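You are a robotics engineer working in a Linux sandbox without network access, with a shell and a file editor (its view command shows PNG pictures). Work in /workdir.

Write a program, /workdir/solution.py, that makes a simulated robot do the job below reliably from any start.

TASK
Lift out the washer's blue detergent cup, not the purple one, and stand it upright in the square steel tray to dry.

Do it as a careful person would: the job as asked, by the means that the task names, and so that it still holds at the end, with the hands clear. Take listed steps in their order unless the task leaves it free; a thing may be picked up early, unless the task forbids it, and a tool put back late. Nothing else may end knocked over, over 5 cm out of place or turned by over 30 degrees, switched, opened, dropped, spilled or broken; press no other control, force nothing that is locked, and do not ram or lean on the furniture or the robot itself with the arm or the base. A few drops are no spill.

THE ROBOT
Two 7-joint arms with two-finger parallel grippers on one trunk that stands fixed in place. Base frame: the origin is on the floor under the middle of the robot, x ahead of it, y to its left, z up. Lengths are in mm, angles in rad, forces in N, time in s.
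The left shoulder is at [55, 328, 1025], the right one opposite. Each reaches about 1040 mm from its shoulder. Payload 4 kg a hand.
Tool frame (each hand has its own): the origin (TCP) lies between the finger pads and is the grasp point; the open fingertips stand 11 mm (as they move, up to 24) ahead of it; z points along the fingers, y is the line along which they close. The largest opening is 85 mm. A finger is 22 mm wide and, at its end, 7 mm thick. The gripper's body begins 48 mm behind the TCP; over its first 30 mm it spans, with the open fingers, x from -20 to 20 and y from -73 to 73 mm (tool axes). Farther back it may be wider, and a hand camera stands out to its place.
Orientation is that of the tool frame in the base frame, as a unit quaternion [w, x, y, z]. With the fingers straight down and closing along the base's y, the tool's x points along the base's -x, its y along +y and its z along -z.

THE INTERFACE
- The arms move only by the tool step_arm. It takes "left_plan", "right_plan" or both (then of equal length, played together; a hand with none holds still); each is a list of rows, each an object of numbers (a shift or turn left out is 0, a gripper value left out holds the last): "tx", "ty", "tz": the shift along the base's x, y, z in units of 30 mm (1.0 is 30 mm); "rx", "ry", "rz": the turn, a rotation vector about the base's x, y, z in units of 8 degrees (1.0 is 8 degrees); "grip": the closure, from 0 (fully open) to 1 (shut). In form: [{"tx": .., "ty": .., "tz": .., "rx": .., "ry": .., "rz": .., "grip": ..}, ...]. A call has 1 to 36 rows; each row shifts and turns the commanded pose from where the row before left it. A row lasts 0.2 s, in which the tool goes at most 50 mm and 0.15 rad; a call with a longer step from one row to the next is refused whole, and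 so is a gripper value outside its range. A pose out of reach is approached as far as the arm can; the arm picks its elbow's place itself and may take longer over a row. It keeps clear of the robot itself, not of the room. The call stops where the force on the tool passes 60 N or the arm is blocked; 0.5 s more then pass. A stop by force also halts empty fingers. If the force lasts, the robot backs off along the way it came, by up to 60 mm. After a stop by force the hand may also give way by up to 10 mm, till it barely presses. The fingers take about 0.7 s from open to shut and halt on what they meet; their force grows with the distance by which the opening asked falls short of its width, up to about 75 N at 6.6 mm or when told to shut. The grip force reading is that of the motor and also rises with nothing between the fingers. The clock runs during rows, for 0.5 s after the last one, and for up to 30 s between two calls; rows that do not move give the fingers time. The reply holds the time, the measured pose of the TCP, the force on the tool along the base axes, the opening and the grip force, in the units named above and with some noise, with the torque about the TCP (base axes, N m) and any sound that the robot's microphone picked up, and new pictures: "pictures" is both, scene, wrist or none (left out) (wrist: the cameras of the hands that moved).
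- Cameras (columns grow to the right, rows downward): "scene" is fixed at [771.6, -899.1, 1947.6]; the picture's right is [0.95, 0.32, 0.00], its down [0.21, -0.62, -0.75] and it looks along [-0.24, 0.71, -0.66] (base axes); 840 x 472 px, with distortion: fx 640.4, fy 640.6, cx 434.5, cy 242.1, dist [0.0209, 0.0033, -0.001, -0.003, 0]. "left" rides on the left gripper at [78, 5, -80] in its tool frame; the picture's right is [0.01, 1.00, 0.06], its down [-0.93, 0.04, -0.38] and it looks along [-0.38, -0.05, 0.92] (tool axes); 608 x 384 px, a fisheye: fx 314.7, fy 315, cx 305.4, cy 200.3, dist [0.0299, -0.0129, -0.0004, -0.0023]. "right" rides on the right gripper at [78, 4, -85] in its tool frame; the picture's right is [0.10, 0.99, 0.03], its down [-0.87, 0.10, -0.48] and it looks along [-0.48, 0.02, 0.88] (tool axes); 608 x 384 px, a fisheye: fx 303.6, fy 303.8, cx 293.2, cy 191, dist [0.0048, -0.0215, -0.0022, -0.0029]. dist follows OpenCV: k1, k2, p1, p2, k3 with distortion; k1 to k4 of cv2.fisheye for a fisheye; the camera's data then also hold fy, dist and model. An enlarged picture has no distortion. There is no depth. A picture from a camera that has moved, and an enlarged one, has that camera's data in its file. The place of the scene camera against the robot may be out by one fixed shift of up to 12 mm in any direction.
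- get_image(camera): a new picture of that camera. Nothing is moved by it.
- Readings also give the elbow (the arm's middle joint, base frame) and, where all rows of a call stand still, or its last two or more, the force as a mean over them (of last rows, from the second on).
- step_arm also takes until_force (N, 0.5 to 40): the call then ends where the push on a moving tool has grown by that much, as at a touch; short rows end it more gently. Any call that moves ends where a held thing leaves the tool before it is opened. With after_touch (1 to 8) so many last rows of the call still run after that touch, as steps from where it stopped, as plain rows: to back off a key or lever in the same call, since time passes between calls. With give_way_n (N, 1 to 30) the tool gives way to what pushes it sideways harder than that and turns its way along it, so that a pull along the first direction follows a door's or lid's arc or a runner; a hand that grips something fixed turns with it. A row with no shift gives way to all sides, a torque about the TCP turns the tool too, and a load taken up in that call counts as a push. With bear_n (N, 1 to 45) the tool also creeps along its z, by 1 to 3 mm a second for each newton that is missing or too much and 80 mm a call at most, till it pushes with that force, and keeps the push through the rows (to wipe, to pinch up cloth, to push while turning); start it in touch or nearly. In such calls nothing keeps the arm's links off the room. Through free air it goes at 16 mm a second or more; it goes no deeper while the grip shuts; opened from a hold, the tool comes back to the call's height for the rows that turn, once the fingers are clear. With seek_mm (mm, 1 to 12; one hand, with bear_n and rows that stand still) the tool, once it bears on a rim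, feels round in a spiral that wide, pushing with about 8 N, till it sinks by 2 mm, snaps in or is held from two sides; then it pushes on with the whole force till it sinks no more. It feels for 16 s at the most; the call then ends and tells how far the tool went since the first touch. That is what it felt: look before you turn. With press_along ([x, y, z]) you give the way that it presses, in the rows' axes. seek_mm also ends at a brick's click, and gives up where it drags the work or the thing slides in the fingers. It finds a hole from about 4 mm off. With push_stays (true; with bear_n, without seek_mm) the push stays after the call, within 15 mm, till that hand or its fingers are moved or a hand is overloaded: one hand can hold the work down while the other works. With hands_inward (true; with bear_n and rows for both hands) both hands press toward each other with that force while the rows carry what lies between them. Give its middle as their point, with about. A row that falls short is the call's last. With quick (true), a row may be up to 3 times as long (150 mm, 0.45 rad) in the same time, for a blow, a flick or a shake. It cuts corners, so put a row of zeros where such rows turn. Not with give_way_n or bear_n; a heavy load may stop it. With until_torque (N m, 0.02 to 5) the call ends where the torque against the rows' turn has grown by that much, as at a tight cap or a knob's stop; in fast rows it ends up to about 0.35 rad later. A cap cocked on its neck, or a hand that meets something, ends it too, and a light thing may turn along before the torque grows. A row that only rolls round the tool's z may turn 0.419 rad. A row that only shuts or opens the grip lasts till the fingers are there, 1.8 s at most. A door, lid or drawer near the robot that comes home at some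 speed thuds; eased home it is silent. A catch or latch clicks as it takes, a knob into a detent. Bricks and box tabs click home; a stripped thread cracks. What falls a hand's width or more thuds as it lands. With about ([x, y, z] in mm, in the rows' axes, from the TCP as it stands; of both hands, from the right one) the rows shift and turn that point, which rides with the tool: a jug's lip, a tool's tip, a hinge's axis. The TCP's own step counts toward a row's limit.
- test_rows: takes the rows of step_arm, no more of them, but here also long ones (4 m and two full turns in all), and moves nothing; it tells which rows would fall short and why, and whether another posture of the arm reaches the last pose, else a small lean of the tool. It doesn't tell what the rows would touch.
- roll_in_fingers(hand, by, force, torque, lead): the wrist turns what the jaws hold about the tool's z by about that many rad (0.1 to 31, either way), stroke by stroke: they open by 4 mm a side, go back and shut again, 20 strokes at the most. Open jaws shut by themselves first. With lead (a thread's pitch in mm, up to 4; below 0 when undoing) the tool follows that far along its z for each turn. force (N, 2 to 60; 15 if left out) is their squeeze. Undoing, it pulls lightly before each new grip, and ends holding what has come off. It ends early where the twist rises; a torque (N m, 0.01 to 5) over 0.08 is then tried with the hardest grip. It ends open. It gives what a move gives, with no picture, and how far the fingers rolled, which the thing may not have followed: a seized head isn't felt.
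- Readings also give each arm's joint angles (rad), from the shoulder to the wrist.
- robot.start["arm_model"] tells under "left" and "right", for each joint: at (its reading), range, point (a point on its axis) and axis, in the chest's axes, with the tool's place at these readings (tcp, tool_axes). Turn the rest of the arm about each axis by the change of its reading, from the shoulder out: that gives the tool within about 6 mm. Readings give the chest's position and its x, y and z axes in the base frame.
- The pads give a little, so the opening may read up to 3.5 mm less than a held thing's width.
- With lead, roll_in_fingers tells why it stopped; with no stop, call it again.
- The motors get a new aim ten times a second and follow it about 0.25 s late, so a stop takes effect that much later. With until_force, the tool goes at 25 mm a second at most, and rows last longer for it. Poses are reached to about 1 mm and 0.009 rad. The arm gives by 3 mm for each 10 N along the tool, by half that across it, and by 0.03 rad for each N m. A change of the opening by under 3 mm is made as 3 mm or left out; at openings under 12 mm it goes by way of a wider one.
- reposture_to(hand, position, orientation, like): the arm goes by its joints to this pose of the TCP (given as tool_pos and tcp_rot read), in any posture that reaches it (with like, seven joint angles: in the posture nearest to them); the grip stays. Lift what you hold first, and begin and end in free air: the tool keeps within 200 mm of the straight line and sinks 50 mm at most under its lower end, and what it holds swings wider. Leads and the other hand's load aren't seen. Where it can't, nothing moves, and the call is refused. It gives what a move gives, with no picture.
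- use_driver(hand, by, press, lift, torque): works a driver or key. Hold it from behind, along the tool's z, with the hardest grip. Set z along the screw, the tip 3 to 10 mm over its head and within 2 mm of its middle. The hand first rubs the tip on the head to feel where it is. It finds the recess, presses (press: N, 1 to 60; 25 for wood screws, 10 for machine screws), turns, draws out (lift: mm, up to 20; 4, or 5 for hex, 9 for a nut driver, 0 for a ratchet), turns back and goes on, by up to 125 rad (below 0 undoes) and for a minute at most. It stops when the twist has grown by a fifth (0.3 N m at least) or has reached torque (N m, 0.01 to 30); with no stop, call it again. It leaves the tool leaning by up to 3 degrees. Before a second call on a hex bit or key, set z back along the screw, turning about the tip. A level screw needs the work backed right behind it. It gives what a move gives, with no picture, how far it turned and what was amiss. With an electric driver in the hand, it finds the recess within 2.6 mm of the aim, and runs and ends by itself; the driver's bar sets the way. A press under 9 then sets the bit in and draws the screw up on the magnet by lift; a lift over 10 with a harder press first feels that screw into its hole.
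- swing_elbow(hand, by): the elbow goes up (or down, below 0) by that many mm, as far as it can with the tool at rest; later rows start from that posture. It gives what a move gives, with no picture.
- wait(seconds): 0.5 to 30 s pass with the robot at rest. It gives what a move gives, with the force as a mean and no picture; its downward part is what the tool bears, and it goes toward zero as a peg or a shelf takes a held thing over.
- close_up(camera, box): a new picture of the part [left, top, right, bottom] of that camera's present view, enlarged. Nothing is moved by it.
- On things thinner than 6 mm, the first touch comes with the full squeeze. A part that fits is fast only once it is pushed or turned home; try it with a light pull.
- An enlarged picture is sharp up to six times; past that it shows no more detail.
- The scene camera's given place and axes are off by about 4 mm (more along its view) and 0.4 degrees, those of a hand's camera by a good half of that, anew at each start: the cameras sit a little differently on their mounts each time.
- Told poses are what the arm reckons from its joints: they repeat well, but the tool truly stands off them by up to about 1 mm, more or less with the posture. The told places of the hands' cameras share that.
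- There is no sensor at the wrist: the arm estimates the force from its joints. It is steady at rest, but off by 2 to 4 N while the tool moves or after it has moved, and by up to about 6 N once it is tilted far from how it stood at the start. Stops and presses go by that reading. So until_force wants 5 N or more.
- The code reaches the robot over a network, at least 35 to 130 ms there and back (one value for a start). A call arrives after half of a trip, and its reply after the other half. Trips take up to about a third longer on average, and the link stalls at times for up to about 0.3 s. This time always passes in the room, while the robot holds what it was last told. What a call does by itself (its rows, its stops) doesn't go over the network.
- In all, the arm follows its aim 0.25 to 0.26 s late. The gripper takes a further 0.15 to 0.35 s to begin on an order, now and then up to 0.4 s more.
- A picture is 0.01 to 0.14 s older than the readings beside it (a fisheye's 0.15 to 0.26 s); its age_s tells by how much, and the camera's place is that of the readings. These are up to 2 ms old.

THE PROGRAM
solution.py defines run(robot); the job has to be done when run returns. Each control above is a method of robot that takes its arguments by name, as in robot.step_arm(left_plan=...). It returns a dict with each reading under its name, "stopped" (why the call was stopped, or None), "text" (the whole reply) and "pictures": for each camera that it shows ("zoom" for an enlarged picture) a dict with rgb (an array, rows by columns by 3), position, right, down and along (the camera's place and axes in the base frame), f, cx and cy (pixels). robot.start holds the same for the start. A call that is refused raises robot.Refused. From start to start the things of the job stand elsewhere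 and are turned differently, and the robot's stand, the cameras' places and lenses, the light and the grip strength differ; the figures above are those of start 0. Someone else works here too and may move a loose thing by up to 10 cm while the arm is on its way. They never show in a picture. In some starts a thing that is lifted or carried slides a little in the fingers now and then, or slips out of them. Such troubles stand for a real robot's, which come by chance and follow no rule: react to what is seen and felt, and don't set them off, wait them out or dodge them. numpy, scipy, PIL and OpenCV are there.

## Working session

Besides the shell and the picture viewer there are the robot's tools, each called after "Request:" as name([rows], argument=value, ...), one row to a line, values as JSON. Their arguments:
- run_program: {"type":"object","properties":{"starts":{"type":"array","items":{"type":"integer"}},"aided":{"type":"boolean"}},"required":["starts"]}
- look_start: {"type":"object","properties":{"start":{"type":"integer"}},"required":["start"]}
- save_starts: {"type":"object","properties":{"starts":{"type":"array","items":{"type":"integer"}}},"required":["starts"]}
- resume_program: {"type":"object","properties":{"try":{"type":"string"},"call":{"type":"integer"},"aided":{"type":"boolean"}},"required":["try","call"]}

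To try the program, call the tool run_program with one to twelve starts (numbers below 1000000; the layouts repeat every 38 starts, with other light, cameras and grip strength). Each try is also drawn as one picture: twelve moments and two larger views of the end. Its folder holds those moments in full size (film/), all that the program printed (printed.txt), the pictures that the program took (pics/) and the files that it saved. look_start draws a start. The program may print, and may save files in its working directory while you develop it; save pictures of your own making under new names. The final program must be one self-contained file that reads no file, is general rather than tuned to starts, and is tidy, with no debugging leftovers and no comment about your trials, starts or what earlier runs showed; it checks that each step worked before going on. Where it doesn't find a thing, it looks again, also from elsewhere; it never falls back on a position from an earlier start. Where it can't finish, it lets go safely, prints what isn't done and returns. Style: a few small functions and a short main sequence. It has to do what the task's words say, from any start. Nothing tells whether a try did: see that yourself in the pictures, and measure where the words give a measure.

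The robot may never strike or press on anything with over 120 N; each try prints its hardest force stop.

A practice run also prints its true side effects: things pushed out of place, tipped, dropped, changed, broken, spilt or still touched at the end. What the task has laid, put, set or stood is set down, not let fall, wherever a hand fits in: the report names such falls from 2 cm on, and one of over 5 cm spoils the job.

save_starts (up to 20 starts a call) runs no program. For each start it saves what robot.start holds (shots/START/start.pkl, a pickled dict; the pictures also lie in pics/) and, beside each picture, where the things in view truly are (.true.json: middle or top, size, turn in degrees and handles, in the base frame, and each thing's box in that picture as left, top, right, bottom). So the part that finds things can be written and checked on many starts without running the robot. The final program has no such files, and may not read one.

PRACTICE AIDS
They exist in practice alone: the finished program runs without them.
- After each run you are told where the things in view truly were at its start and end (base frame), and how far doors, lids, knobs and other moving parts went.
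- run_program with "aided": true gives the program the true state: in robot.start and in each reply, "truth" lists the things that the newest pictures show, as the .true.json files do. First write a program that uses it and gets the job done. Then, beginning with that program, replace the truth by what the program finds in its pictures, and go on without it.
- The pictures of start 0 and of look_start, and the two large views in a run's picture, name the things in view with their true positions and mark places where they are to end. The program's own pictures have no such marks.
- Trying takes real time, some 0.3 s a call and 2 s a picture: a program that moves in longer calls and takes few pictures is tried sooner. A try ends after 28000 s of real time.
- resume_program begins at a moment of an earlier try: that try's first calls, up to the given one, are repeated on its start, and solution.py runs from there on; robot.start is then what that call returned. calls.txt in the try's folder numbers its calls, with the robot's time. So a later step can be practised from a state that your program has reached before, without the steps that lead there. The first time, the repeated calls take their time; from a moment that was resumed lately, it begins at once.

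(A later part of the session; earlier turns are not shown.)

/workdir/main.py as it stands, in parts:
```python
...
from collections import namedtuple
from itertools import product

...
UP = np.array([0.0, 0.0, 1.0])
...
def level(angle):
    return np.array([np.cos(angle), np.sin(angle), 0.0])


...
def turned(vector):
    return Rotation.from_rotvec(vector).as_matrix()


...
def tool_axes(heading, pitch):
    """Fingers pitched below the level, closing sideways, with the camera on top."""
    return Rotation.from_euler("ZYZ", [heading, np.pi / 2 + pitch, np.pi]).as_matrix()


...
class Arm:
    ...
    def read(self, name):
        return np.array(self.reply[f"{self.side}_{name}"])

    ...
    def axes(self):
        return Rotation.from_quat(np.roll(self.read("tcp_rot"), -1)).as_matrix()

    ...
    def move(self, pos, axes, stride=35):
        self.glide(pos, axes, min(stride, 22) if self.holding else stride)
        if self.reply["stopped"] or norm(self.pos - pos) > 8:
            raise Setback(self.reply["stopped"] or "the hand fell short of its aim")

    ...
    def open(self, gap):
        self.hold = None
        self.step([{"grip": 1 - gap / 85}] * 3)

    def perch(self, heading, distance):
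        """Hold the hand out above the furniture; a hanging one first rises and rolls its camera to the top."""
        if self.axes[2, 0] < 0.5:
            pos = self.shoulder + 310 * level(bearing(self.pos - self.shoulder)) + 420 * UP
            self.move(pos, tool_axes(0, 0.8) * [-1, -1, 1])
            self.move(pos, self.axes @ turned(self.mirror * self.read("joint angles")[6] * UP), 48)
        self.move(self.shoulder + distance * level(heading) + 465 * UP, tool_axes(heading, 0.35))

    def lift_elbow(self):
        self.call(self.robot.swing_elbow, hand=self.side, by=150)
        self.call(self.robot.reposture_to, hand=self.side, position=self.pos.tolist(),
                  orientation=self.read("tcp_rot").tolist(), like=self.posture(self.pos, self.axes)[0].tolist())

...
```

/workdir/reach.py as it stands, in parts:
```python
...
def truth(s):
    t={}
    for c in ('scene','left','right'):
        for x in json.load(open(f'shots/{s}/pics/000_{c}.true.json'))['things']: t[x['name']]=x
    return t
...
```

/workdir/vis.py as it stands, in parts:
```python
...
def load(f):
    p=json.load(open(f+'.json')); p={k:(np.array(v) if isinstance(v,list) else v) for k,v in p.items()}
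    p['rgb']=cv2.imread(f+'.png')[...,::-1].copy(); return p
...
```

Request:
run_program(starts=[2015,2016,2018,2020,2021,2022,2023,2024,2026,2027,2028,2030], aided=true)

```text
start 2015: the program ran to its end; ended at 18 s after 9 calls; force stops 0; side effects: none; picture: runs/021_start2015/film.png
truly, at the start (base frame, mm): detergent cup middle [783.0, 163.0, 1248.0], turned -135.0 degrees; steel tray middle [853.0, -188.0, 1345.0], turned 24.0 degrees; dryer water drawer middle [418.0, -450.0, 1248.0], slid to 0.0 (shut 0.0, open 215.0); dryer door middle [214.0, -565.0, 899.0], turned to 0.0 degrees (shut 0.0, open 105.0); washer dispenser drawer middle [768.0, 182.0, 1248.0], slid to 210.2 (shut 0.0, open 215.0)
truly, at the end (base frame, mm): detergent cup middle [783.0, 163.0, 1248.0], turned -135.0 degrees; steel tray middle [853.0, -188.0, 1345.0], turned 24.0 degrees; softener cup middle [860.0, 88.0, 1248.0], turned -136.0 degrees; washer dispenser drawer middle [768.0, 182.0, 1248.0], slid to 210.2 (shut 0.0, open 215.0)
truly, parts that move: dryer water drawer slides from 0 (shut) to 215 (open) mm: 0 at the start, 0 to 0 on the way, 0 at the end; dryer door turns from 0 (shut) to 105 (open) degrees: 0 at the start, 0 to 0 on the way, 0 at the end; washer dispenser drawer slides from 0 (shut) to 215 (open) mm: 210.2 at the start, 210.2 to 210.2 on the way, 210.2 at the end
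CRASH Traceback (most recent call last): | NameError: name 'SimpleNamespace' is not defined

start 2016: the program ran to its end; ended at 20 s after 11 calls; force stops 0; side effects: none; picture: runs/021_start2016/film.png
truly, at the start (base frame, mm): detergent cup middle [757.0, 189.0, 1240.0], turned -128.0 degrees; steel tray middle [772.0, -372.0, 1338.0], turned 154.0 degrees; dryer water drawer middle [459.0, -467.0, 1241.0], slid to 0.0 (shut 0.0, open 215.0); dryer door middle [272.0, -608.0, 891.0], turned to 0.0 degrees (shut 0.0, open 105.0); washer dispenser drawer middle [728.0, 202.0, 1241.0], slid to 201.1 (shut 0.0, open 215.0)
truly, at the end (base frame, mm): detergent cup middle [757.0, 189.0, 1240.0], turned -128.0 degrees; steel tray middle [772.0, -372.0, 1338.0], turned 154.0 degrees; washer dispenser drawer middle [728.0, 202.0, 1241.0], slid to 201.1 (shut 0.0, open 215.0)
truly, parts that move: dryer water drawer slides from 0 (shut) to 215 (open) mm: 0 at the start, 0 to 0 on the way, 0 at the end; dryer door turns from 0 (shut) to 105 (open) degrees: 0 at the start, 0 to 0 on the way, 0 at the end; washer dispenser drawer slides from 0 (shut) to 215 (open) mm: 201.1 at the start, 201.1 to 201.1 on the way, 201.1 at the end; washer start button slides from 0 (shut) to 2 (open) mm: -0 at the start, -0 to -0 on the way, -0 at the end
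CRASH Traceback (most recent call last): | NameError: name 'SimpleNamespace' is not defined

start 2018: the program ran to its end; ended at 20 s after 11 calls; force stops 0; side effects: none; picture: runs/021_start2018/film.png
truly, at the start (base frame, mm): detergent cup middle [744.0, 126.0, 1240.0], turned -137.0 degrees; steel tray middle [907.0, -323.0, 1337.0], turned -27.0 degrees; washer temperature button middle [708.0, -85.0, 1227.0], slid to -0.0 (shut 0.0, open 2.0); washer door middle [669.0, -129.0, 891.0], turned to 0.0 degrees (shut 0.0, open 105.0); washer dispenser drawer middle [722.0, 144.0, 1240.0], slid to 215.0 (shut 0.0, open 215.0)
truly, at the end (base frame, mm): detergent cup middle [744.0, 126.0, 1240.0], turned -137.0 degrees; steel tray middle [907.0, -323.0, 1337.0], turned -27.0 degrees; washer temperature button middle [708.0, -85.0, 1227.0], slid to -0.0 (shut 0.0, open 2.0); washer dispenser drawer middle [722.0, 144.0, 1240.0], slid to 215.0 (shut 0.0, open 215.0); softener cup middle [813.0, 49.0, 1240.0], turned -136.0 degrees
truly, parts that move: washer temperature button slides from 0 (shut) to 2 (open) mm: -0 at the start, -0 to -0 on the way, -0 at the end; washer door turns from 0 (shut) to 105 (open) degrees: 0 at the start, 0 to 0 on the way, 0 at the end; washer dispenser drawer slides from 0 (shut) to 215 (open) mm: 215 at the start, 215 to 215 on the way, 215 at the end
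CRASH Traceback (most recent call last): | NameError: name 'SimpleNamespace' is not defined

start 2020: the program ran to its end; ended at 21 s after 11 calls; force stops 0; side effects: none; picture: runs/021_start2020/film.png
truly, at the start (base frame, mm): detergent cup middle [713.0, 121.0, 1238.0], turned -135.0 degrees; steel tray middle [870.0, -396.0, 1335.0], turned -54.0 degrees; washer door middle [631.0, -118.0, 889.0], turned to 0.0 degrees (shut 0.0, open 105.0); washer dispenser drawer middle [692.0, 142.0, 1238.0], slid to 195.1 (shut 0.0, open 215.0)
truly, at the end (base frame, mm): detergent cup middle [713.0, 121.0, 1238.0], turned -135.0 degrees; steel tray middle [870.0, -396.0, 1335.0], turned -54.0 degrees; washer dispenser drawer middle [692.0, 142.0, 1238.0], slid to 195.1 (shut 0.0, open 215.0)
truly, parts that move: washer door turns from 0 (shut) to 105 (open) degrees: 0 at the start, 0 to 0 on the way, 0 at the end; washer dispenser drawer slides from 0 (shut) to 215 (open) mm: 195.1 at the start, 195.1 to 195.1 on the way, 195.1 at the end
CRASH Traceback (most recent call last): | NameError: name 'SimpleNamespace' is not defined

start 2021: the program ran to its end; ended at 4 s after 2 calls; force stops 1, the hardest at 88 N; side effects: dryer drawer is still touched; picture: runs/021_start2021/film.png
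truly, at the start (base frame, mm): detergent cup middle [748.0, 121.0, 1246.0], turned -134.0 degrees; steel tray middle [794.0, -139.0, 1343.0], turned 40.0 degrees; dryer water drawer middle [396.0, -482.0, 1246.0], slid to 0.0 (shut 0.0, open 215.0); washer program dial middle [517.0, -262.0, 1262.0], turned to 0.0 degrees (shut 0.0, open 280.0); washer start button middle [617.0, -167.0, 1233.0], slid to -0.0 (shut 0.0, open 2.0); dryer door middle [196.0, -604.0, 897.0], turned to 0.0 degrees (shut 0.0, open 105.0); washer dispenser drawer middle [735.0, 151.0, 1246.0], slid to 193.8 (shut 0.0, open 215.0); washer door middle [679.0, -110.0, 897.0], turned to 0.0 degrees (shut 0.0, open 105.0); washer temperature button middle [715.0, -64.0, 1233.0], slid to -0.0 (shut 0.0, open 2.0)
truly, at the end (base frame, mm): detergent cup middle [748.0, 121.0, 1246.0], turned -134.0 degrees; steel tray middle [794.0, -139.0, 1343.0], turned 40.0 degrees; dryer water drawer middle [395.0, -482.0, 1246.0], slid to 0.6 (shut 0.0, open 215.0); washer program dial middle [517.0, -262.0, 1262.0], turned to 0.0 degrees (shut 0.0, open 280.0); washer signal button middle [655.0, -125.0, 1233.0], slid to -0.0 (shut 0.0, open 2.0); dryer door middle [196.0, -604.0, 897.0], turned to 0.0 degrees (shut 0.0, open 105.0); washer dispenser drawer middle [735.0, 151.0, 1246.0], slid to 193.8 (shut 0.0, open 215.0); washer temperature button middle [715.0, -64.0, 1233.0], slid to -0.0 (shut 0.0, open 2.0); washer door middle [679.0, -110.0, 897.0], turned to 0.0 degrees (shut 0.0, open 105.0)
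truly, parts that move: dryer water drawer slides from 0 (shut) to 215 (open) mm: 0 at the start, 0 to 0.7 on the way, 0.6 at the end; washer program dial turns from 0 (shut) to 280 (open) degrees: 0 at the start, 0 to 0 on the way, 0 at the end; washer start button slides from 0 (shut) to 2 (open) mm: -0 at the start, -0 to -0 on the way, -0 at the end; dryer door turns from 0 (shut) to 105 (open) degrees: 0 at the start, 0 to 0 on the way, 0 at the end; washer dispenser drawer slides from 0 (shut) to 215 (open) mm: 193.8 at the start, 193.8 to 193.8 on the way, 193.8 at the end; washer door turns from 0 (shut) to 105 (open) degrees: 0 at the start, 0 to 0 on the way, 0 at the end; washer temperature button slides from 0 (shut) to 2 (open) mm: -0 at the start, -0 to -0 on the way, -0 at the end; washer signal button slides from 0 (shut) to 2 (open) mm: -0 at the start, -0 to -0 on the way, -0 at the end
Not done: the blue cup was not seen standing in the tray (stopped in row 3 (right hand): the force on the tool passed its limit at 88 N (the readings are from after the stop); the commanded pose is no

start 2022: the program ran to its end; ended at 20 s after 11 calls; force stops 0; side effects: none; picture: runs/021_start2022/film.png
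truly, at the start (base frame, mm): detergent cup middle [734.0, 184.0, 1244.0], turned -134.0 degrees; steel tray middle [789.0, -277.0, 1342.0], turned -20.0 degrees; dryer water drawer middle [379.0, -433.0, 1244.0], slid to 0.0 (shut 0.0, open 215.0); washer dispenser drawer middle [712.0, 205.0, 1244.0], slid to 199.0 (shut 0.0, open 215.0); dryer door middle [179.0, -555.0, 895.0], turned to 0.0 degrees (shut 0.0, open 105.0); washer door middle [661.0, -59.0, 895.0], turned to 0.0 degrees (shut 0.0, open 105.0)
truly, at the end (base frame, mm): detergent cup middle [734.0, 184.0, 1244.0], turned -134.0 degrees; steel tray middle [789.0, -277.0, 1342.0], turned -20.0 degrees; washer dispenser drawer middle [712.0, 205.0, 1244.0], slid to 199.0 (shut 0.0, open 215.0)
truly, parts that move: dryer water drawer slides from 0 (shut) to 215 (open) mm: 0 at the start, 0 to 0 on the way, 0 at the end; washer dispenser drawer slides from 0 (shut) to 215 (open) mm: 199 at the start, 199 to 199 on the way, 199 at the end; dryer door turns from 0 (shut) to 105 (open) degrees: 0 at the start, 0 to 0 on the way, 0 at the end; washer door turns from 0 (shut) to 105 (open) degrees: 0 at the start, 0 to 0 on the way, 0 at the end
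CRASH Traceback (most recent call last): | NameError: name 'SimpleNamespace' is not defined

start 2023: the program ran to its end; ended at 21 s after 11 calls; force stops 0; side effects: none; picture: runs/021_start2023/film.png
truly, at the start (base frame, mm): detergent cup middle [748.0, 175.0, 1251.0], turned -129.0 degrees; steel tray middle [712.0, -277.0, 1348.0], turned 130.0 degrees; dryer water drawer middle [446.0, -469.0, 1251.0], slid to 0.0 (shut 0.0, open 215.0); dryer power button middle [324.0, -527.0, 1238.0], slid to -0.0 (shut 0.0, open 2.0); washer program dial middle [547.0, -238.0, 1267.0], turned to 0.0 degrees (shut 0.0, open 280.0); washer start button middle [637.0, -134.0, 1238.0], slid to -0.0 (shut 0.0, open 2.0); dryer door middle [258.0, -608.0, 902.0], turned to 0.0 degrees (shut 0.0, open 105.0); washer dispenser drawer middle [725.0, 194.0, 1251.0], slid to 195.6 (shut 0.0, open 215.0); washer signal button middle [672.0, -89.0, 1238.0], slid to -0.0 (shut 0.0, open 2.0); washer spin speed button middle [699.0, -56.0, 1238.0], slid to -0.0 (shut 0.0, open 2.0)
truly, at the end (base frame, mm): detergent cup middle [748.0, 175.0, 1251.0], turned -129.0 degrees; steel tray middle [712.0, -277.0, 1348.0], turned 130.0 degrees; washer program dial middle [547.0, -238.0, 1267.0], turned to 0.0 degrees (shut 0.0, open 280.0); washer start button middle [637.0, -134.0, 1238.0], slid to -0.0 (shut 0.0, open 2.0); dryer water drawer middle [446.0, -469.0, 1251.0], slid to 0.0 (shut 0.0, open 215.0); washer signal button middle [672.0, -89.0, 1238.0], slid to -0.0 (shut 0.0, open 2.0); washer spin speed button middle [699.0, -56.0, 1238.0], slid to -0.0 (shut 0.0, open 2.0); washer temperature button middle [726.0, -22.0, 1238.0], slid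 to -0.0 (shut 0.0, open 2.0); washer dispenser drawer middle [725.0, 194.0, 1251.0], slid to 195.6 (shut 0.0, open 215.0); washer power button middle [756.0, 14.0, 1238.0], slid to -0.0 (shut 0.0, open 2.0); dryer power button middle [324.0, -527.0, 1238.0], slid to -0.0 (shut 0.0, open 2.0)
truly, parts that move: dryer water drawer slides from 0 (shut) to 215 (open) mm: 0 at the start, 0 to 0 on the way, 0 at the end; dryer power button slides from 0 (shut) to 2 (open) mm: -0 at the start, -0 to -0 on the way, -0 at the end; washer program dial turns from 0 (shut) to 280 (open) degrees: 0 at the start, 0 to 0 on the way, 0 at the end; washer start button slides from 0 (shut) to 2 (open) mm: -0 at the start, -0 to -0 on the way, -0 at the end; dryer door turns from 0 (shut) to 105 (open) degrees: 0 at the start, 0 to 0 on the way, 0 at the end; washer dispenser drawer slides from 0 (shut) to 215 (open) mm: 195.6 at the start, 195.6 to 195.6 on the way, 195.6 at the end; washer signal button slides from 0 (shut) to 2 (open) mm: -0 at the start, -0 to -0 on the way, -0 at the end; washer spin speed button slides from 0 (shut) to 2 (open) mm: -0 at the start, -0 to -0 on the way, -0 at the end
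CRASH Traceback (most recent call last): | NameError: name 'SimpleNamespace' is not defined

start 2024: the program ran to its end; ended at 22 s after 11 calls; force stops 0; side effects: none; picture: runs/021_start2024/film.png
truly, at the start (base frame, mm): detergent cup middle [813.0, 186.0, 1238.0], turned -136.0 degrees; steel tray middle [876.0, -356.0, 1335.0], turned -23.0 degrees; dryer water drawer middle [446.0, -411.0, 1238.0], slid to 0.0 (shut 0.0, open 215.0); washer program dial middle [578.0, -196.0, 1254.0], turned to 0.0 degrees (shut 0.0, open 280.0); dryer door middle [241.0, -523.0, 889.0], turned to 0.0 degrees (shut 0.0, open 105.0)
truly, at the end (base frame, mm): detergent cup middle [813.0, 186.0, 1238.0], turned -136.0 degrees; steel tray middle [876.0, -356.0, 1335.0], turned -23.0 degrees; washer program dial middle [578.0, -196.0, 1254.0], turned to 0.0 degrees (shut 0.0, open 280.0); dryer water drawer middle [446.0, -411.0, 1238.0], slid to 0.0 (shut 0.0, open 215.0)
truly, parts that move: dryer water drawer slides from 0 (shut) to 215 (open) mm: 0 at the start, 0 to 0 on the way, 0 at the end; washer program dial turns from 0 (shut) to 280 (open) degrees: 0 at the start, 0 to 0 on the way, 0 at the end; dryer door turns from 0 (shut) to 105 (open) degrees: 0 at the start, 0 to 0 on the way, 0 at the end
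CRASH Traceback (most recent call last): | NameError: name 'SimpleNamespace' is not defined

start 2026: the program ran to its end; ended at 21 s after 11 calls; force stops 0; side effects: none; picture: runs/021_start2026/film.png
truly, at the start (base frame, mm): detergent cup middle [753.0, 214.0, 1232.0], turned -129.0 degrees; steel tray middle [872.0, -33.0, 1330.0], turned 134.0 degrees; washer program dial middle [543.0, -212.0, 1248.0], turned to 0.0 degrees (shut 0.0, open 280.0); dryer water drawer middle [440.0, -442.0, 1233.0], slid to 0.0 (shut 0.0, open 215.0); washer dispenser drawer middle [721.0, 222.0, 1233.0], slid to 200.9 (shut 0.0, open 215.0); dryer door middle [251.0, -580.0, 883.0], turned to 0.0 degrees (shut 0.0, open 105.0)
truly, at the end (base frame, mm): detergent cup middle [753.0, 214.0, 1232.0], turned -129.0 degrees; steel tray middle [872.0, -33.0, 1330.0], turned 134.0 degrees; washer program dial middle [543.0, -212.0, 1248.0], turned to 0.0 degrees (shut 0.0, open 280.0); softener cup middle [832.0, 150.0, 1232.0], turned -129.0 degrees; washer dispenser drawer middle [721.0, 222.0, 1233.0], slid to 200.9 (shut 0.0, open 215.0)
truly, parts that move: washer program dial turns from 0 (shut) to 280 (open) degrees: 0 at the start, 0 to 0 on the way, 0 at the end; dryer water drawer slides from 0 (shut) to 215 (open) mm: 0 at the start, 0 to 0 on the way, 0 at the end; washer dispenser drawer slides from 0 (shut) to 215 (open) mm: 200.9 at the start, 200.9 to 200.9 on the way, 200.9 at the end; dryer door turns from 0 (shut) to 105 (open) degrees: 0 at the start, 0 to 0 on the way, 0 at the end
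CRASH Traceback (most recent call last): | NameError: name 'SimpleNamespace' is not defined

start 2027: the program ran to its end; ended at 19 s after 11 calls; force stops 0; side effects: none; picture: runs/021_start2027/film.png
truly, at the start (base frame, mm): detergent cup middle [788.0, 94.0, 1247.0], turned -140.0 degrees; steel tray middle [875.0, -311.0, 1345.0], turned 167.0 degrees; washer program dial middle [512.0, -276.0, 1263.0], turned to 0.0 degrees (shut 0.0, open 280.0); dryer water drawer middle [368.0, -482.0, 1247.0], slid to 0.0 (shut 0.0, open 215.0); washer spin speed button middle [697.0, -127.0, 1234.0], slid to -0.0 (shut 0.0, open 2.0); washer temperature button middle [731.0, -100.0, 1234.0], slid to -0.0 (shut 0.0, open 2.0); washer door middle [689.0, -142.0, 898.0], turned to 0.0 degrees (shut 0.0, open 105.0); dryer door middle [156.0, -581.0, 898.0], turned to 0.0 degrees (shut 0.0, open 105.0)
truly, at the end (base frame, mm): detergent cup middle [788.0, 94.0, 1247.0], turned -140.0 degrees; steel tray middle [875.0, -311.0, 1345.0], turned 167.0 degrees; washer program dial middle [512.0, -276.0, 1263.0], turned to 0.0 degrees (shut 0.0, open 280.0); washer spin speed button middle [697.0, -127.0, 1234.0], slid to -0.0 (shut 0.0, open 2.0); washer temperature button middle [731.0, -100.0, 1234.0], slid to -0.0 (shut 0.0, open 2.0); softener cup middle [853.0, 16.0, 1247.0], turned -140.0 degrees
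truly, parts that move: washer program dial turns from 0 (shut) to 280 (open) degrees: 0 at the start, 0 to 0 on the way, 0 at the end; dryer water drawer slides from 0 (shut) to 215 (open) mm: 0 at the start, 0 to 0 on the way, 0 at the end; washer spin speed button slides from 0 (shut) to 2 (open) mm: -0 at the start, -0 to -0 on the way, -0 at the end; washer temperature button slides from 0 (shut) to 2 (open) mm: -0 at the start, -0 to -0 on the way, -0 at the end; washer door turns from 0 (shut) to 105 (open) degrees: 0 at the start, 0 to 0 on the way, 0 at the end; dryer door turns from 0 (shut) to 105 (open) degrees: 0 at the start, 0 to 0 on the way, 0 at the end
CRASH Traceback (most recent call last): | NameError: name 'SimpleNamespace' is not defined

start 2028: the program ran to its end; ended at 23 s after 9 calls; force stops 0; side effects: none; picture: runs/021_start2028/film.png
truly, at the start (base frame, mm): detergent cup middle [821.0, 88.0, 1242.0], turned -141.0 degrees; steel tray middle [861.0, -337.0, 1339.0], turned 40.0 degrees; washer program dial middle [519.0, -277.0, 1258.0], turned to 0.0 degrees (shut 0.0, open 280.0); washer start button middle [630.0, -196.0, 1229.0], slid to -0.0 (shut 0.0, open 2.0); washer signal button middle [674.0, -160.0, 1229.0], slid to -0.0 (shut 0.0, open 2.0); washer spin speed button middle [708.0, -133.0, 1229.0], slid to -0.0 (shut 0.0, open 2.0); washer door middle [700.0, -148.0, 893.0], turned to 0.0 degrees (shut 0.0, open 105.0)
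truly, at the end (base frame, mm): detergent cup middle [821.0, 88.0, 1242.0], turned -141.0 degrees; steel tray middle [861.0, -337.0, 1339.0], turned 40.0 degrees; washer start button middle [630.0, -196.0, 1229.0], slid to -0.0 (shut 0.0, open 2.0); washer program dial middle [519.0, -277.0, 1258.0], turned to 0.0 degrees (shut 0.0, open 280.0); washer signal button middle [674.0, -160.0, 1229.0], slid to -0.0 (shut 0.0, open 2.0); washer spin speed button middle [708.0, -133.0, 1229.0], slid to -0.0 (shut 0.0, open 2.0); washer temperature button middle [742.0, -107.0, 1229.0], slid to -0.0 (shut 0.0, open 2.0); softener cup middle [884.0, 8.0, 1242.0], turned -141.0 degrees
truly, parts that move: washer program dial turns from 0 (shut) to 280 (open) degrees: 0 at the start, 0 to 0 on the way, 0 at the end; washer start button slides from 0 (shut) to 2 (open) mm: -0 at the start, -0 to -0 on the way, -0 at the end; washer signal button slides from 0 (shut) to 2 (open) mm: -0 at the start, -0 to -0 on the way, -0 at the end; washer spin speed button slides from 0 (shut) to 2 (open) mm: -0 at the start, -0 to -0 on the way, -0 at the end; washer door turns from 0 (shut) to 105 (open) degrees: 0 at the start, 0 to 0 on the way, 0 at the end; washer temperature button slides from 0 (shut) to 2 (open) mm: -0 at the start, -0 to -0 on the way, -0 at the end
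CRASH Traceback (most recent call last): | NameError: name 'SimpleNamespace' is not defined

start 2030: the program ran to its end; ended at 25 s after 11 calls; force stops 0; side effects: none; picture: runs/021_start2030/film.png
truly, at the start (base frame, mm): detergent cup middle [796.0, 86.0, 1247.0], turned -146.0 degrees; steel tray middle [930.0, -358.0, 1345.0], turned -104.0 degrees; dryer door middle [184.0, -613.0, 898.0], turned to 0.0 degrees (shut 0.0, open 105.0); washer door middle [707.0, -161.0, 898.0], turned to 0.0 degrees (shut 0.0, open 105.0)
truly, at the end (base frame, mm): detergent cup middle [796.0, 86.0, 1247.0], turned -146.0 degrees; steel tray middle [930.0, -358.0, 1345.0], turned -104.0 degrees; softener cup middle [862.0, 6.0, 1247.0], turned -139.0 degrees
truly, parts that move: dryer door turns from 0 (shut) to 105 (open) degrees: 0 at the start, 0 to 0 on the way, 0 at the end; washer door turns from 0 (shut) to 105 (open) degrees: 0 at the start, 0 to 0 on the way, 0 at the end
CRASH Traceback (most recent call last): | NameError: name 'SimpleNamespace' is not defined
```

```bash
cd /workdir && sed -i 's/^from itertools import product/from itertools import product\nfrom types import SimpleNamespace/' main.py && cat runs/021_start2021/log.txt | cut -c1-250; ls runs/021_start2021/film; python3 - <<'E'
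from reach import *
np.set_printoptions(precision=0,suppress=True)
print(truth(7)['dryer water drawer'])
print(truth(7)['washer dispenser drawer'])
print(truth(7)['washer program dial'])
for s in range(38):
    t=truth(s);c=t['detergent cup']
    ax=[v['axis'] for k,v in t.items() if 'button' in k]+[-np.array(v['axis']) for k,v in t.items() if 'drawer' in k]
    y=np.radians(c['yaw']);n=np.array(ax[0][:2]) if ax else np.array([np.sin(y),-np.cos(y)]);u=np.array([n[1],-n[0]])
    out=f'{s} {np.degrees(np.arctan2(u[1],u[0])):.0f}'
    for k in ('dryer water drawer','washer program dial','washer door'):
        if k in t:
            d=np.array(t[k]['centre'][:2])-[374,-335]; out+=f'  {k[-6:]} {np.array([d@u,d@n])}'
    print(out)
E
```

```text
1 PIC scene_close_up/spot_drawer cup [ 748.  121. 1246.] y-134 t0 tray [ 794. -139. 1343.] y40 t0 purple  
2 move/perch t 4.0 [ 368.8 -325.8 1140.5] h68 p83 gap 84.0 F [ 0.9 -1.9 -6.7] q [ 1.6  0.2  2.1  1.6 -0.3  1.6 -2.6] STOP stopped in row 3 (right hand): the force on the tool passed its limit at 88 N (the reading 
Not done: the blue cup was not seen standing in the tray (stopped in row 3 (right hand): the force on the tool passed its limit at 88 N (the readings are from after the stop); the commanded pose is now the measured one).
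00_0s.png
01_0s.png
02_0s.png
03_0s.png
04_0s.png
05_0s.png
06_4s.png
07_4s.png
08_4s.png
09_4s.png
10_4s.png
11_4s.png
{'name': 'dryer water drawer', 'centre': [396.0, -482.0, 1246.0], 'handles': [[340.0, -428.0, 1232.0]], 'moves': 'slides', 'axis': [-0.72, 0.69, 0.0], 'now': 0.0, 'shut_open': [0.0, 215.0], 'box': [7, 434, 12, 440]}
{'name': 'washer dispenser drawer', 'centre': [735.0, 151.0, 1246.0], 'handles': [[680.0, 206.0, 1232.0]], 'moves': 'slides', 'axis': [-0.72, 0.69, 0.0], 'now': 193.8, 'shut_open': [0.0, 215.0]}
{'name': 'washer program dial', 'centre': [517.0, -262.0, 1262.0], 'handles': [[515.0, -260.0, 1262.0]], 'moves': 'turns', 'axis': [0.72, -0.69, 0.0], 'pivot': [527.0, -271.0, 1262.0], 'now': 0.0, 'shut_open': [0.0, 280.0]}
0 -139  r door [-303.   66.]
1 -136  drawer [ 49. 114.]  m dial [-195.   48.]
2 -128  drawer [ 52. 149.]  m dial [-193.   83.]
3 -142  m dial [-58.  34.]  r door [-280.   45.]
4 -136  r door [-355.   55.]
5 -130  drawer [ -2. 129.]  m dial [-245.   65.]  r door [-467.   76.]
6 -135  r door [-337.   28.]
7 -134  drawer [ 91. 117.]  m dial [-151.   53.]  r door [-372.   64.]
8 -134  drawer [67. 71.]  m dial [-176.    6.]  r door [-397.   16.]
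9 -128  drawer [ 60. 139.]  m dial [-183.   75.]
10 -136  drawer [  1. 104.]
11 -177  r door [-61. 190.]
12 -129  drawer [ 42. 119.]  m dial [-202.   54.]
13 -140  drawer [ 99. 109.]  m dial [-144.   43.]  r door [-366.   53.]
14 39  m dial [149. -46.]  r door [371. -60.]
15 -132  drawer [101. 133.]  m dial [-142.   69.]  r door [-364.   80.]
16 34  r door [373. -42.]
17 -141  drawer [124. 102.]  r door [-339.   48.]
18 -136  drawer [ 72. 109.]  m dial [-172.   44.]  r door [-395.   55.]
19 -94  drawer [243. 310.]  r door [-223.  256.]
20 -136  drawer [ 53. 148.]
21 -139  drawer [101. 100.]  m dial [-142.   34.]  r door [-364.   45.]
22 -89  m dial [-171.  228.]
23 -91  r door [-693.  199.]
24 -92  m dial [116. 306.]  r door [-106.  317.]
25 -142  drawer [162. 107.]  m dial [-82.  42.]  r door [-305.   53.]
26 -130  drawer [ 80. 142.]  m dial [-164.   76.]
27 -135  drawer [75. 65.]  m dial [-170.   -1.]  r door [-393.   11.]
28 -87  drawer [-327.  291.]  r door [-793.  238.]
29 -128  drawer [-18. 109.]  m dial [-263.   44.]
30 -136  r door [-349.   41.]
31 -128  drawer [66. 69.]  r door [-398.   14.]
32 -131  drawer [ 80. 110.]  m dial [-164.   45.]  r door [-386.   57.]
33 -130  drawer [ -1. 129.]  m dial [-245.   63.]  r door [-467.   73.]
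34 -179  m dial [160. 224.]  r door [-61. 237.]
35 178  m dial [161. 250.]  r door [-61. 262.]
36 -138  drawer [102.  72.]  m dial [-142.    9.]  r door [-363.   20.]
37 -128
```

View /workdir/runs/021_start2021/film.png

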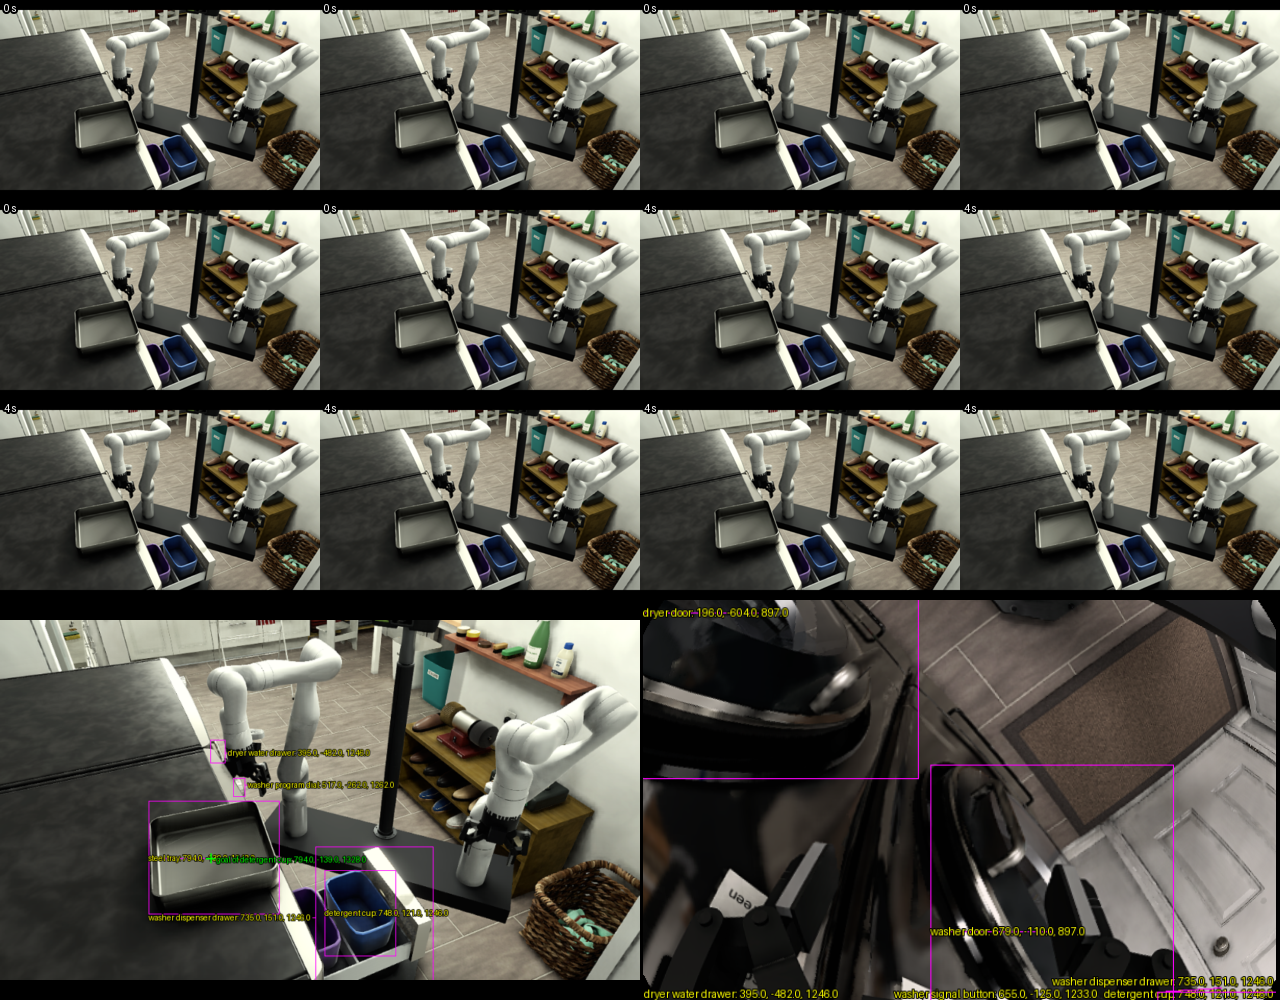

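```bash
cd /workdir && python3 - <<'E'
from reach import *
import pickle,glob
np.set_printoptions(precision=0,suppress=True)
seen={}
for s in sorted(int(p.split('/')[1]) for p in glob.glob('shots/*')):
    st=pickle.load(open(f'shots/{s}/start.pkl','rb'))
    k=tuple(np.round(np.r_[st['right_tool_pos'],st['left_tool_pos']]/20).astype(int))+tuple(np.round(np.abs(st['right_tcp_rot']),1))
    seen.setdefault(k,[st,[]])[1].append(s)
for k,(st,l) in seen.items(): print(np.array(st['right_tool_pos']),np.array(st['left_tool_pos']),st['right_tcp_rot'],st['right_joint angles'],sorted({x%38 for x in l}))
for s in range(38):
    t=truth(s);st=pickle.load(open(f'shots/{s}/start.pkl','rb'))
    ax=[v['axis'] for k,v in t.items() if 'button' in k or 'dial' in k]+[-np.array(v['axis']) for k,v in t.items() if 'drawer' in k]
    if not ax: continue
    n=np.array(ax[0][:2]);u=np.array([n[1],-n[0]])
    for k,o in (('dryer water drawer',(0,-78)),('washer program dial',(243,-13)),('washer door',(465,-25))):
        if k in t:
            d=np.array(t[k]['centre'][:2])-st['right_tool_pos'][:2]; print(s,np.array([d@u,d@n])+o,end='; '); break
E
grep -h "move/perch" runs/020*/log.txt | cut -c1-140 | awk 'NR%4!=0' | head -12
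```

```text
[ 374. -336. 1129.] [ 374.  335. 1129.] [0.0, 0.0, 1.0, 0.0] [1.517, 0.241, 1.895, 1.621, -0.229, 1.597, -2.761] [0, 2, 7, 9, 11, 15, 16, 19, 20, 23, 24, 26, 28, 34, 35]
[ 364. -258. 1129.] [ 374.  336. 1129.] [0.0, 0.0, 1.0, 0.0] [0.195, -0.003, -0.033, 1.597, 0.0, 1.55, 2.913] [1, 3, 4, 6, 8, 10, 12, 13, 17, 18, 21, 25, 27, 29, 30, 31, 32, 36, 37]
[ 486. -227. 1129.] [ 374.  336. 1129.] [0.001, 0.0, 1.0, 0.0] [-0.319, 0.426, -0.927, 1.215, 0.339, 1.655, 2.611] [5, 14, 33]
[ 374. -336. 1129.] [ 472.  486. 1130.] [0.0, -0.001, 1.0, 0.0] [2.04, -0.733, 1.047, 1.62, 0.653, 1.874, 2.238] [22]
0 [162.  40.]; 1 [95. 98.]; 2 [51. 71.]; 3 [225.  87.]; 4 [156.  93.]; 5 [153.  34.]; 6 [176.  65.]; 7 [90. 39.]; 8 [116.  53.]; 9 [59. 62.]; 10 [46. 89.]; 11 [404. 164.]; 12 [95. 97.]; 13 [140.  97.]; 14 [248.  47.]; 15 [100.  55.]; 17 [165.  89.]; 18 [119.  93.]; 19 [242. 233.]; 20 [53. 70.]; 21 [145.  87.]; 22 [ 72. 215.]; 23 [-229.  175.]; 24 [359. 293.]; 25 [202.  96.]; 26 [79. 64.]; 27 [122.  49.]; 28 [-327.  213.]; 29 [37. 88.]; 30 [161.  79.]; 31 [120.  47.]; 32 [132.  90.]; 33 [154.  35.]; 34 [403. 211.]; 35 [403. 237.]; 36 [146.  58.]; 2 move/perch t 6.2 [ 369.8 -336.1 1445.8] h-0 p46 gap 85.3 F [-2.  -1.8  2. ] q [ 1.9  0.4  2.9  1.  -0.7  1.9 -2.6]  
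3 move/perch t 10.8 [ 370.1 -335.8 1445.6] h-1 p46 gap 85.3 F [-0.5 -2.9  2.2] q [ 2.5  0.3  3.   1.  -0.4  1.7 -0.2]  
4 move/perch t 13.2 [ 624.1 -350.3 1488.9] h-2 p20 gap 85.3 F [ 0.7 -0.9  1. ] q [ 2.4  0.   2.6  1.1 -0.2  0.9  0.1]  
2 move/perch t 6.1 [ 362.1 -258.3 1445.4] h0 p46 gap 85.2 F [ 1.6  0.3 -0.3] q [ 0.2 -0.2 -0.2  1.   0.3  1.7  2.8]  
3 move/perch t 10.9 [ 361.6 -258.7 1445.6] h-0 p46 gap 85.2 F [ 0.7 -0.3 -0.6] q [-0.4 -0.3 -0.4  0.9 -0.1  1.7  0.2]  
4 move/perch t 13.1 [ 625.4 -339.7 1489.5] h-1 p20 gap 85.2 F [ 1.  -1.3 -1. ] q [-0.4  0.  -0.4  1.1 -0.   0.9  0. ]  
2 move/perch t 6.0 [ 369.5  335.5 1445. ] h0 p46 gap 85.1 F [ 2.3 -3.1 -0.1] q [ 1.5 -0.4  0.4  1.   0.9  1.9  2.6]  
3 move/perch t 10.4 [ 370.   335.8 1445. ] h-0 p46 gap 85.1 F [ 0.9 -3.5  0.5] q [ 0.9 -0.3  0.3  1.   0.5  1.7  0.3]  
4 move/perch t 12.7 [ 625.2  342.7 1489.1] h1 p20 gap 85.1 F [ 1.  -4.9  0.4] q [ 0.8 -0.   0.8  1.1  0.1  0.9 -0. ]  
2 move/perch t 5.9 [ 362.  -258.6 1444.8] h0 p46 gap 85.3 F [ 0.7  1.3 -2.1] q [ 0.2 -0.2 -0.2  1.   0.3  1.7  2.8]  
3 move/perch t 10.7 [ 362.  -258.1 1444.4] h0 p46 gap 85.3 F [-0.5  0.6 -0.1] q [-0.4 -0.3 -0.4  1.  -0.1  1.7  0.3]  
4 move/perch t 13.2 [ 623.1 -381.2 1489. ] h-5 p20 gap 85.3 F [ 0.4  1.6 -0.9] q [-0.5  0.  -0.4  1.1 -0.   0.9  0. ]  
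```

```bash
cd /workdir && python3 - <<'E'
s=open('main.py').read()
def rep(a,b):
    global s
    assert s.count(a)==1,(s.count(a),a)
    s=s.replace(a,b)
a=s.index('    def perch(');b=s.index('    def lift_elbow')
s=s[:a]+'''    def rise(self):
        """Draw the hanging hand in from the machines' knobs and handles, lift it and roll its camera to the top."""
        inward = -np.sign(self.shoulder[1])
        low, high = self.shoulder + [(250, 110 * inward, 105), (300, 70 * inward, 420)]
        self.move(low, self.axes)
        self.move(high, tool_axes(0, 0.8) * [-1, -1, 1])
        self.move(high, self.axes @ turned(self.mirror * self.read("joint angles")[6] * UP), 48)

    def perch(self, heading, distance):
        """Hold the hand out above the furniture."""
        if self.axes[2, 0] < 0.5:
            self.rise()
        self.move(self.shoulder + distance * level(heading) + 465 * UP, tool_axes(heading, 0.35))

'''+s[b:]
open('main.py','w').write(s)
E
cat main.py dbg.py > solution.py
cat > names.py <<'E'
import ast,builtins,sys
t=ast.parse(open('main.py').read())
stored={n.id for n in ast.walk(t) if isinstance(n,ast.Name) and not isinstance(n.ctx,ast.Load)}|{n.name for n in ast.walk(t) if isinstance(n,(ast.FunctionDef,ast.ClassDef,ast.ExceptHandler))}|{n.arg for n in ast.walk(t) if isinstance(n,ast.arg)}|{n.asname or n.name for n in ast.walk(t) if isinstance(n,ast.alias)}
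used={n.id for n in ast.walk(t) if isinstance(n,ast.Name) and isinstance(n.ctx,ast.Load)}
attrs={n.attr for n in ast.walk(t) if isinstance(n,ast.Attribute)}
print('undefined',used-stored-set(dir(builtins)),'unused',stored-used-attrs)
E
python3 names.py
```

```text
undefined set() unused {'run', '__init__', '_'}
```

Request:
run_program(starts=[2021,2045,2028], aided=true)

```text
start 2021: the program ran to its end; ended at 78 s after 41 calls; force stops 0; side effects: none; picture: runs/022_start2021/film.png
truly, at the start (base frame, mm): detergent cup middle [748.0, 121.0, 1246.0], turned -134.0 degrees; steel tray middle [794.0, -139.0, 1343.0], turned 40.0 degrees; dryer water drawer middle [396.0, -482.0, 1246.0], slid to 0.0 (shut 0.0, open 215.0); washer program dial middle [517.0, -262.0, 1262.0], turned to 0.0 degrees (shut 0.0, open 280.0); washer start button middle [617.0, -167.0, 1233.0], slid to -0.0 (shut 0.0, open 2.0); dryer door middle [196.0, -604.0, 897.0], turned to 0.0 degrees (shut 0.0, open 105.0); washer dispenser drawer middle [735.0, 151.0, 1246.0], slid to 193.8 (shut 0.0, open 215.0); washer door middle [679.0, -110.0, 897.0], turned to 0.0 degrees (shut 0.0, open 105.0); washer temperature button middle [715.0, -64.0, 1233.0], slid to -0.0 (shut 0.0, open 2.0)
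truly, at the end (base frame, mm): detergent cup middle [790.0, -141.0, 1358.0], turned -170.0 degrees; steel tray middle [793.0, -139.0, 1343.0], turned 40.0 degrees; washer program dial middle [517.0, -262.0, 1262.0], turned to 0.0 degrees (shut 0.0, open 280.0); washer start button middle [617.0, -167.0, 1233.0], slid to -0.0 (shut 0.0, open 2.0); washer signal button middle [655.0, -125.0, 1233.0], slid to -0.0 (shut 0.0, open 2.0); washer spin speed button middle [685.0, -94.0, 1233.0], slid to -0.0 (shut 0.0, open 2.0); washer temperature button middle [715.0, -64.0, 1233.0], slid to -0.0 (shut 0.0, open 2.0); dryer water drawer middle [396.0, -482.0, 1246.0], slid to 0.0 (shut 0.0, open 215.0); washer power button middle [748.0, -30.0, 1233.0], slid to -0.0 (shut 0.0, open 2.0); washer dispenser drawer middle [735.0, 151.0, 1246.0], slid to 193.8 (shut 0.0, open 215.0)
truly, parts that move: dryer water drawer slides from 0 (shut) to 215 (open) mm: 0 at the start, 0 to 0 on the way, 0 at the end; washer program dial turns from 0 (shut) to 280 (open) degrees: 0 at the start, 0 to 0 on the way, 0 at the end; washer start button slides from 0 (shut) to 2 (open) mm: -0 at the start, -0 to -0 on the way, -0 at the end; dryer door turns from 0 (shut) to 105 (open) degrees: 0 at the start, 0 to 0 on the way, 0 at the end; washer dispenser drawer slides from 0 (shut) to 215 (open) mm: 193.8 at the start, 193.8 to 193.8 on the way, 193.8 at the end; washer door turns from 0 (shut) to 105 (open) degrees: 0 at the start, 0 to 0 on the way, 0 at the end; washer temperature button slides from 0 (shut) to 2 (open) mm: -0 at the start, -0 to -0 on the way, -0 at the end; washer power button slides from 0 (shut) to 2 (open) mm: -0 at the start, -0 to -0 on the way, -0 at the end
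=strad p36 -0.6 | =strad p36 +10.2* | =stand p36 +30.3* | The blue cup stands upright in the tray.

start 2045: the program ran to its end; ended at 76 s after 42 calls; force stops 0; side effects: none; picture: runs/022_start2045/film.png
truly, at the start (base frame, mm): detergent cup middle [680.0, 221.0, 1234.0], turned -128.0 degrees; steel tray middle [791.0, -311.0, 1331.0], turned -112.0 degrees; washer program dial middle [487.0, -198.0, 1250.0], turned to 0.0 degrees (shut 0.0, open 280.0); dryer water drawer middle [387.0, -430.0, 1234.0], slid to 0.0 (shut 0.0, open 215.0); washer dispenser drawer middle [657.0, 240.0, 1234.0], slid to 203.8 (shut 0.0, open 215.0); washer spin speed button middle [639.0, -16.0, 1221.0], slid to -0.0 (shut 0.0, open 2.0); dryer door middle [200.0, -570.0, 885.0], turned to 0.0 degrees (shut 0.0, open 105.0); washer door middle [634.0, -31.0, 885.0], turned to 0.0 degrees (shut 0.0, open 105.0); softener cup middle [760.0, 158.0, 1234.0], turned -128.0 degrees
truly, at the end (base frame, mm): detergent cup middle [792.0, -310.0, 1346.0], turned 174.0 degrees; steel tray middle [791.0, -311.0, 1331.0], turned -112.0 degrees; washer program dial middle [487.0, -198.0, 1250.0], turned to 0.0 degrees (shut 0.0, open 280.0); dryer water drawer middle [387.0, -430.0, 1234.0], slid to 0.0 (shut 0.0, open 215.0); washer dispenser drawer middle [657.0, 240.0, 1234.0], slid to 203.9 (shut 0.0, open 215.0); washer spin speed button middle [639.0, -16.0, 1221.0], slid to -0.0 (shut 0.0, open 2.0); softener cup middle [760.0, 158.0, 1234.0], turned -128.0 degrees; washer temperature button middle [666.0, 18.0, 1221.0], slid to -0.0 (shut 0.0, open 2.0)
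truly, parts that move: washer program dial turns from 0 (shut) to 280 (open) degrees: 0 at the start, 0 to 0 on the way, 0 at the end; dryer water drawer slides from 0 (shut) to 215 (open) mm: 0 at the start, 0 to 0 on the way, 0 at the end; washer dispenser drawer slides from 0 (shut) to 215 (open) mm: 203.8 at the start, 203.8 to 203.9 on the way, 203.9 at the end; washer spin speed button slides from 0 (shut) to 2 (open) mm: -0 at the start, -0 to -0 on the way, -0 at the end; dryer door turns from 0 (shut) to 105 (open) degrees: 0 at the start, 0 to 0 on the way, 0 at the end; washer door turns from 0 (shut) to 105 (open) degrees: 0 at the start, 0 to 0 on the way, 0 at the end; washer temperature button slides from 0 (shut) to 2 (open) mm: -0 at the start, -0 to -0 on the way, -0 at the end; washer power button slides from 0 (shut) to 2 (open) mm: -0 at the start, -0 to -0 on the way, -0 at the end
=strad p37 +0.8 | =strad p37 +8.6* | =stand p37 +21.6* | The blue cup stands upright in the tray.

start 2028: the program ran to its end; ended at 81 s after 40 calls; force stops 0; side effects: none; picture: runs/022_start2028/film.png
truly, at the start (base frame, mm): detergent cup middle [821.0, 88.0, 1242.0], turned -141.0 degrees; steel tray middle [861.0, -337.0, 1339.0], turned 40.0 degrees; washer program dial middle [519.0, -277.0, 1258.0], turned to 0.0 degrees (shut 0.0, open 280.0); washer start button middle [630.0, -196.0, 1229.0], slid to -0.0 (shut 0.0, open 2.0); washer signal button middle [674.0, -160.0, 1229.0], slid to -0.0 (shut 0.0, open 2.0); washer spin speed button middle [708.0, -133.0, 1229.0], slid to -0.0 (shut 0.0, open 2.0); washer door middle [700.0, -148.0, 893.0], turned to 0.0 degrees (shut 0.0, open 105.0)
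truly, at the end (base frame, mm): detergent cup middle [860.0, -344.0, 1354.0], turned 170.0 degrees; steel tray middle [860.0, -336.0, 1339.0], turned 40.0 degrees; washer program dial middle [519.0, -277.0, 1258.0], turned to 0.0 degrees (shut 0.0, open 280.0); washer start button middle [630.0, -196.0, 1229.0], slid to -0.0 (shut 0.0, open 2.0); washer signal button middle [674.0, -160.0, 1229.0], slid to -0.0 (shut 0.0, open 2.0); washer spin speed button middle [708.0, -133.0, 1229.0], slid to -0.0 (shut 0.0, open 2.0); washer temperature button middle [742.0, -107.0, 1229.0], slid to -0.0 (shut 0.0, open 2.0)
truly, parts that move: washer program dial turns from 0 (shut) to 280 (open) degrees: 0 at the start, 0 to 0 on the way, 0 at the end; washer start button slides from 0 (shut) to 2 (open) mm: -0 at the start, -0 to -0 on the way, -0 at the end; washer signal button slides from 0 (shut) to 2 (open) mm: -0 at the start, -0 to -0 on the way, -0 at the end; washer spin speed button slides from 0 (shut) to 2 (open) mm: -0 at the start, -0 to -0 on the way, -0 at the end; washer door turns from 0 (shut) to 105 (open) degrees: 0 at the start, 0 to 0 on the way, 0 at the end; washer temperature button slides from 0 (shut) to 2 (open) mm: -0 at the start, -0 to -0 on the way, -0 at the end; washer dispenser drawer slides from 0 (shut) to 215 (open) mm: 192.4 at the start, 192.4 to 192.4 on the way, 192.4 at the end
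=strad p29 -1.5 | =strad p29 +9.3* | =stand p29 +22.1* | The blue cup stands upright in the tray.
```

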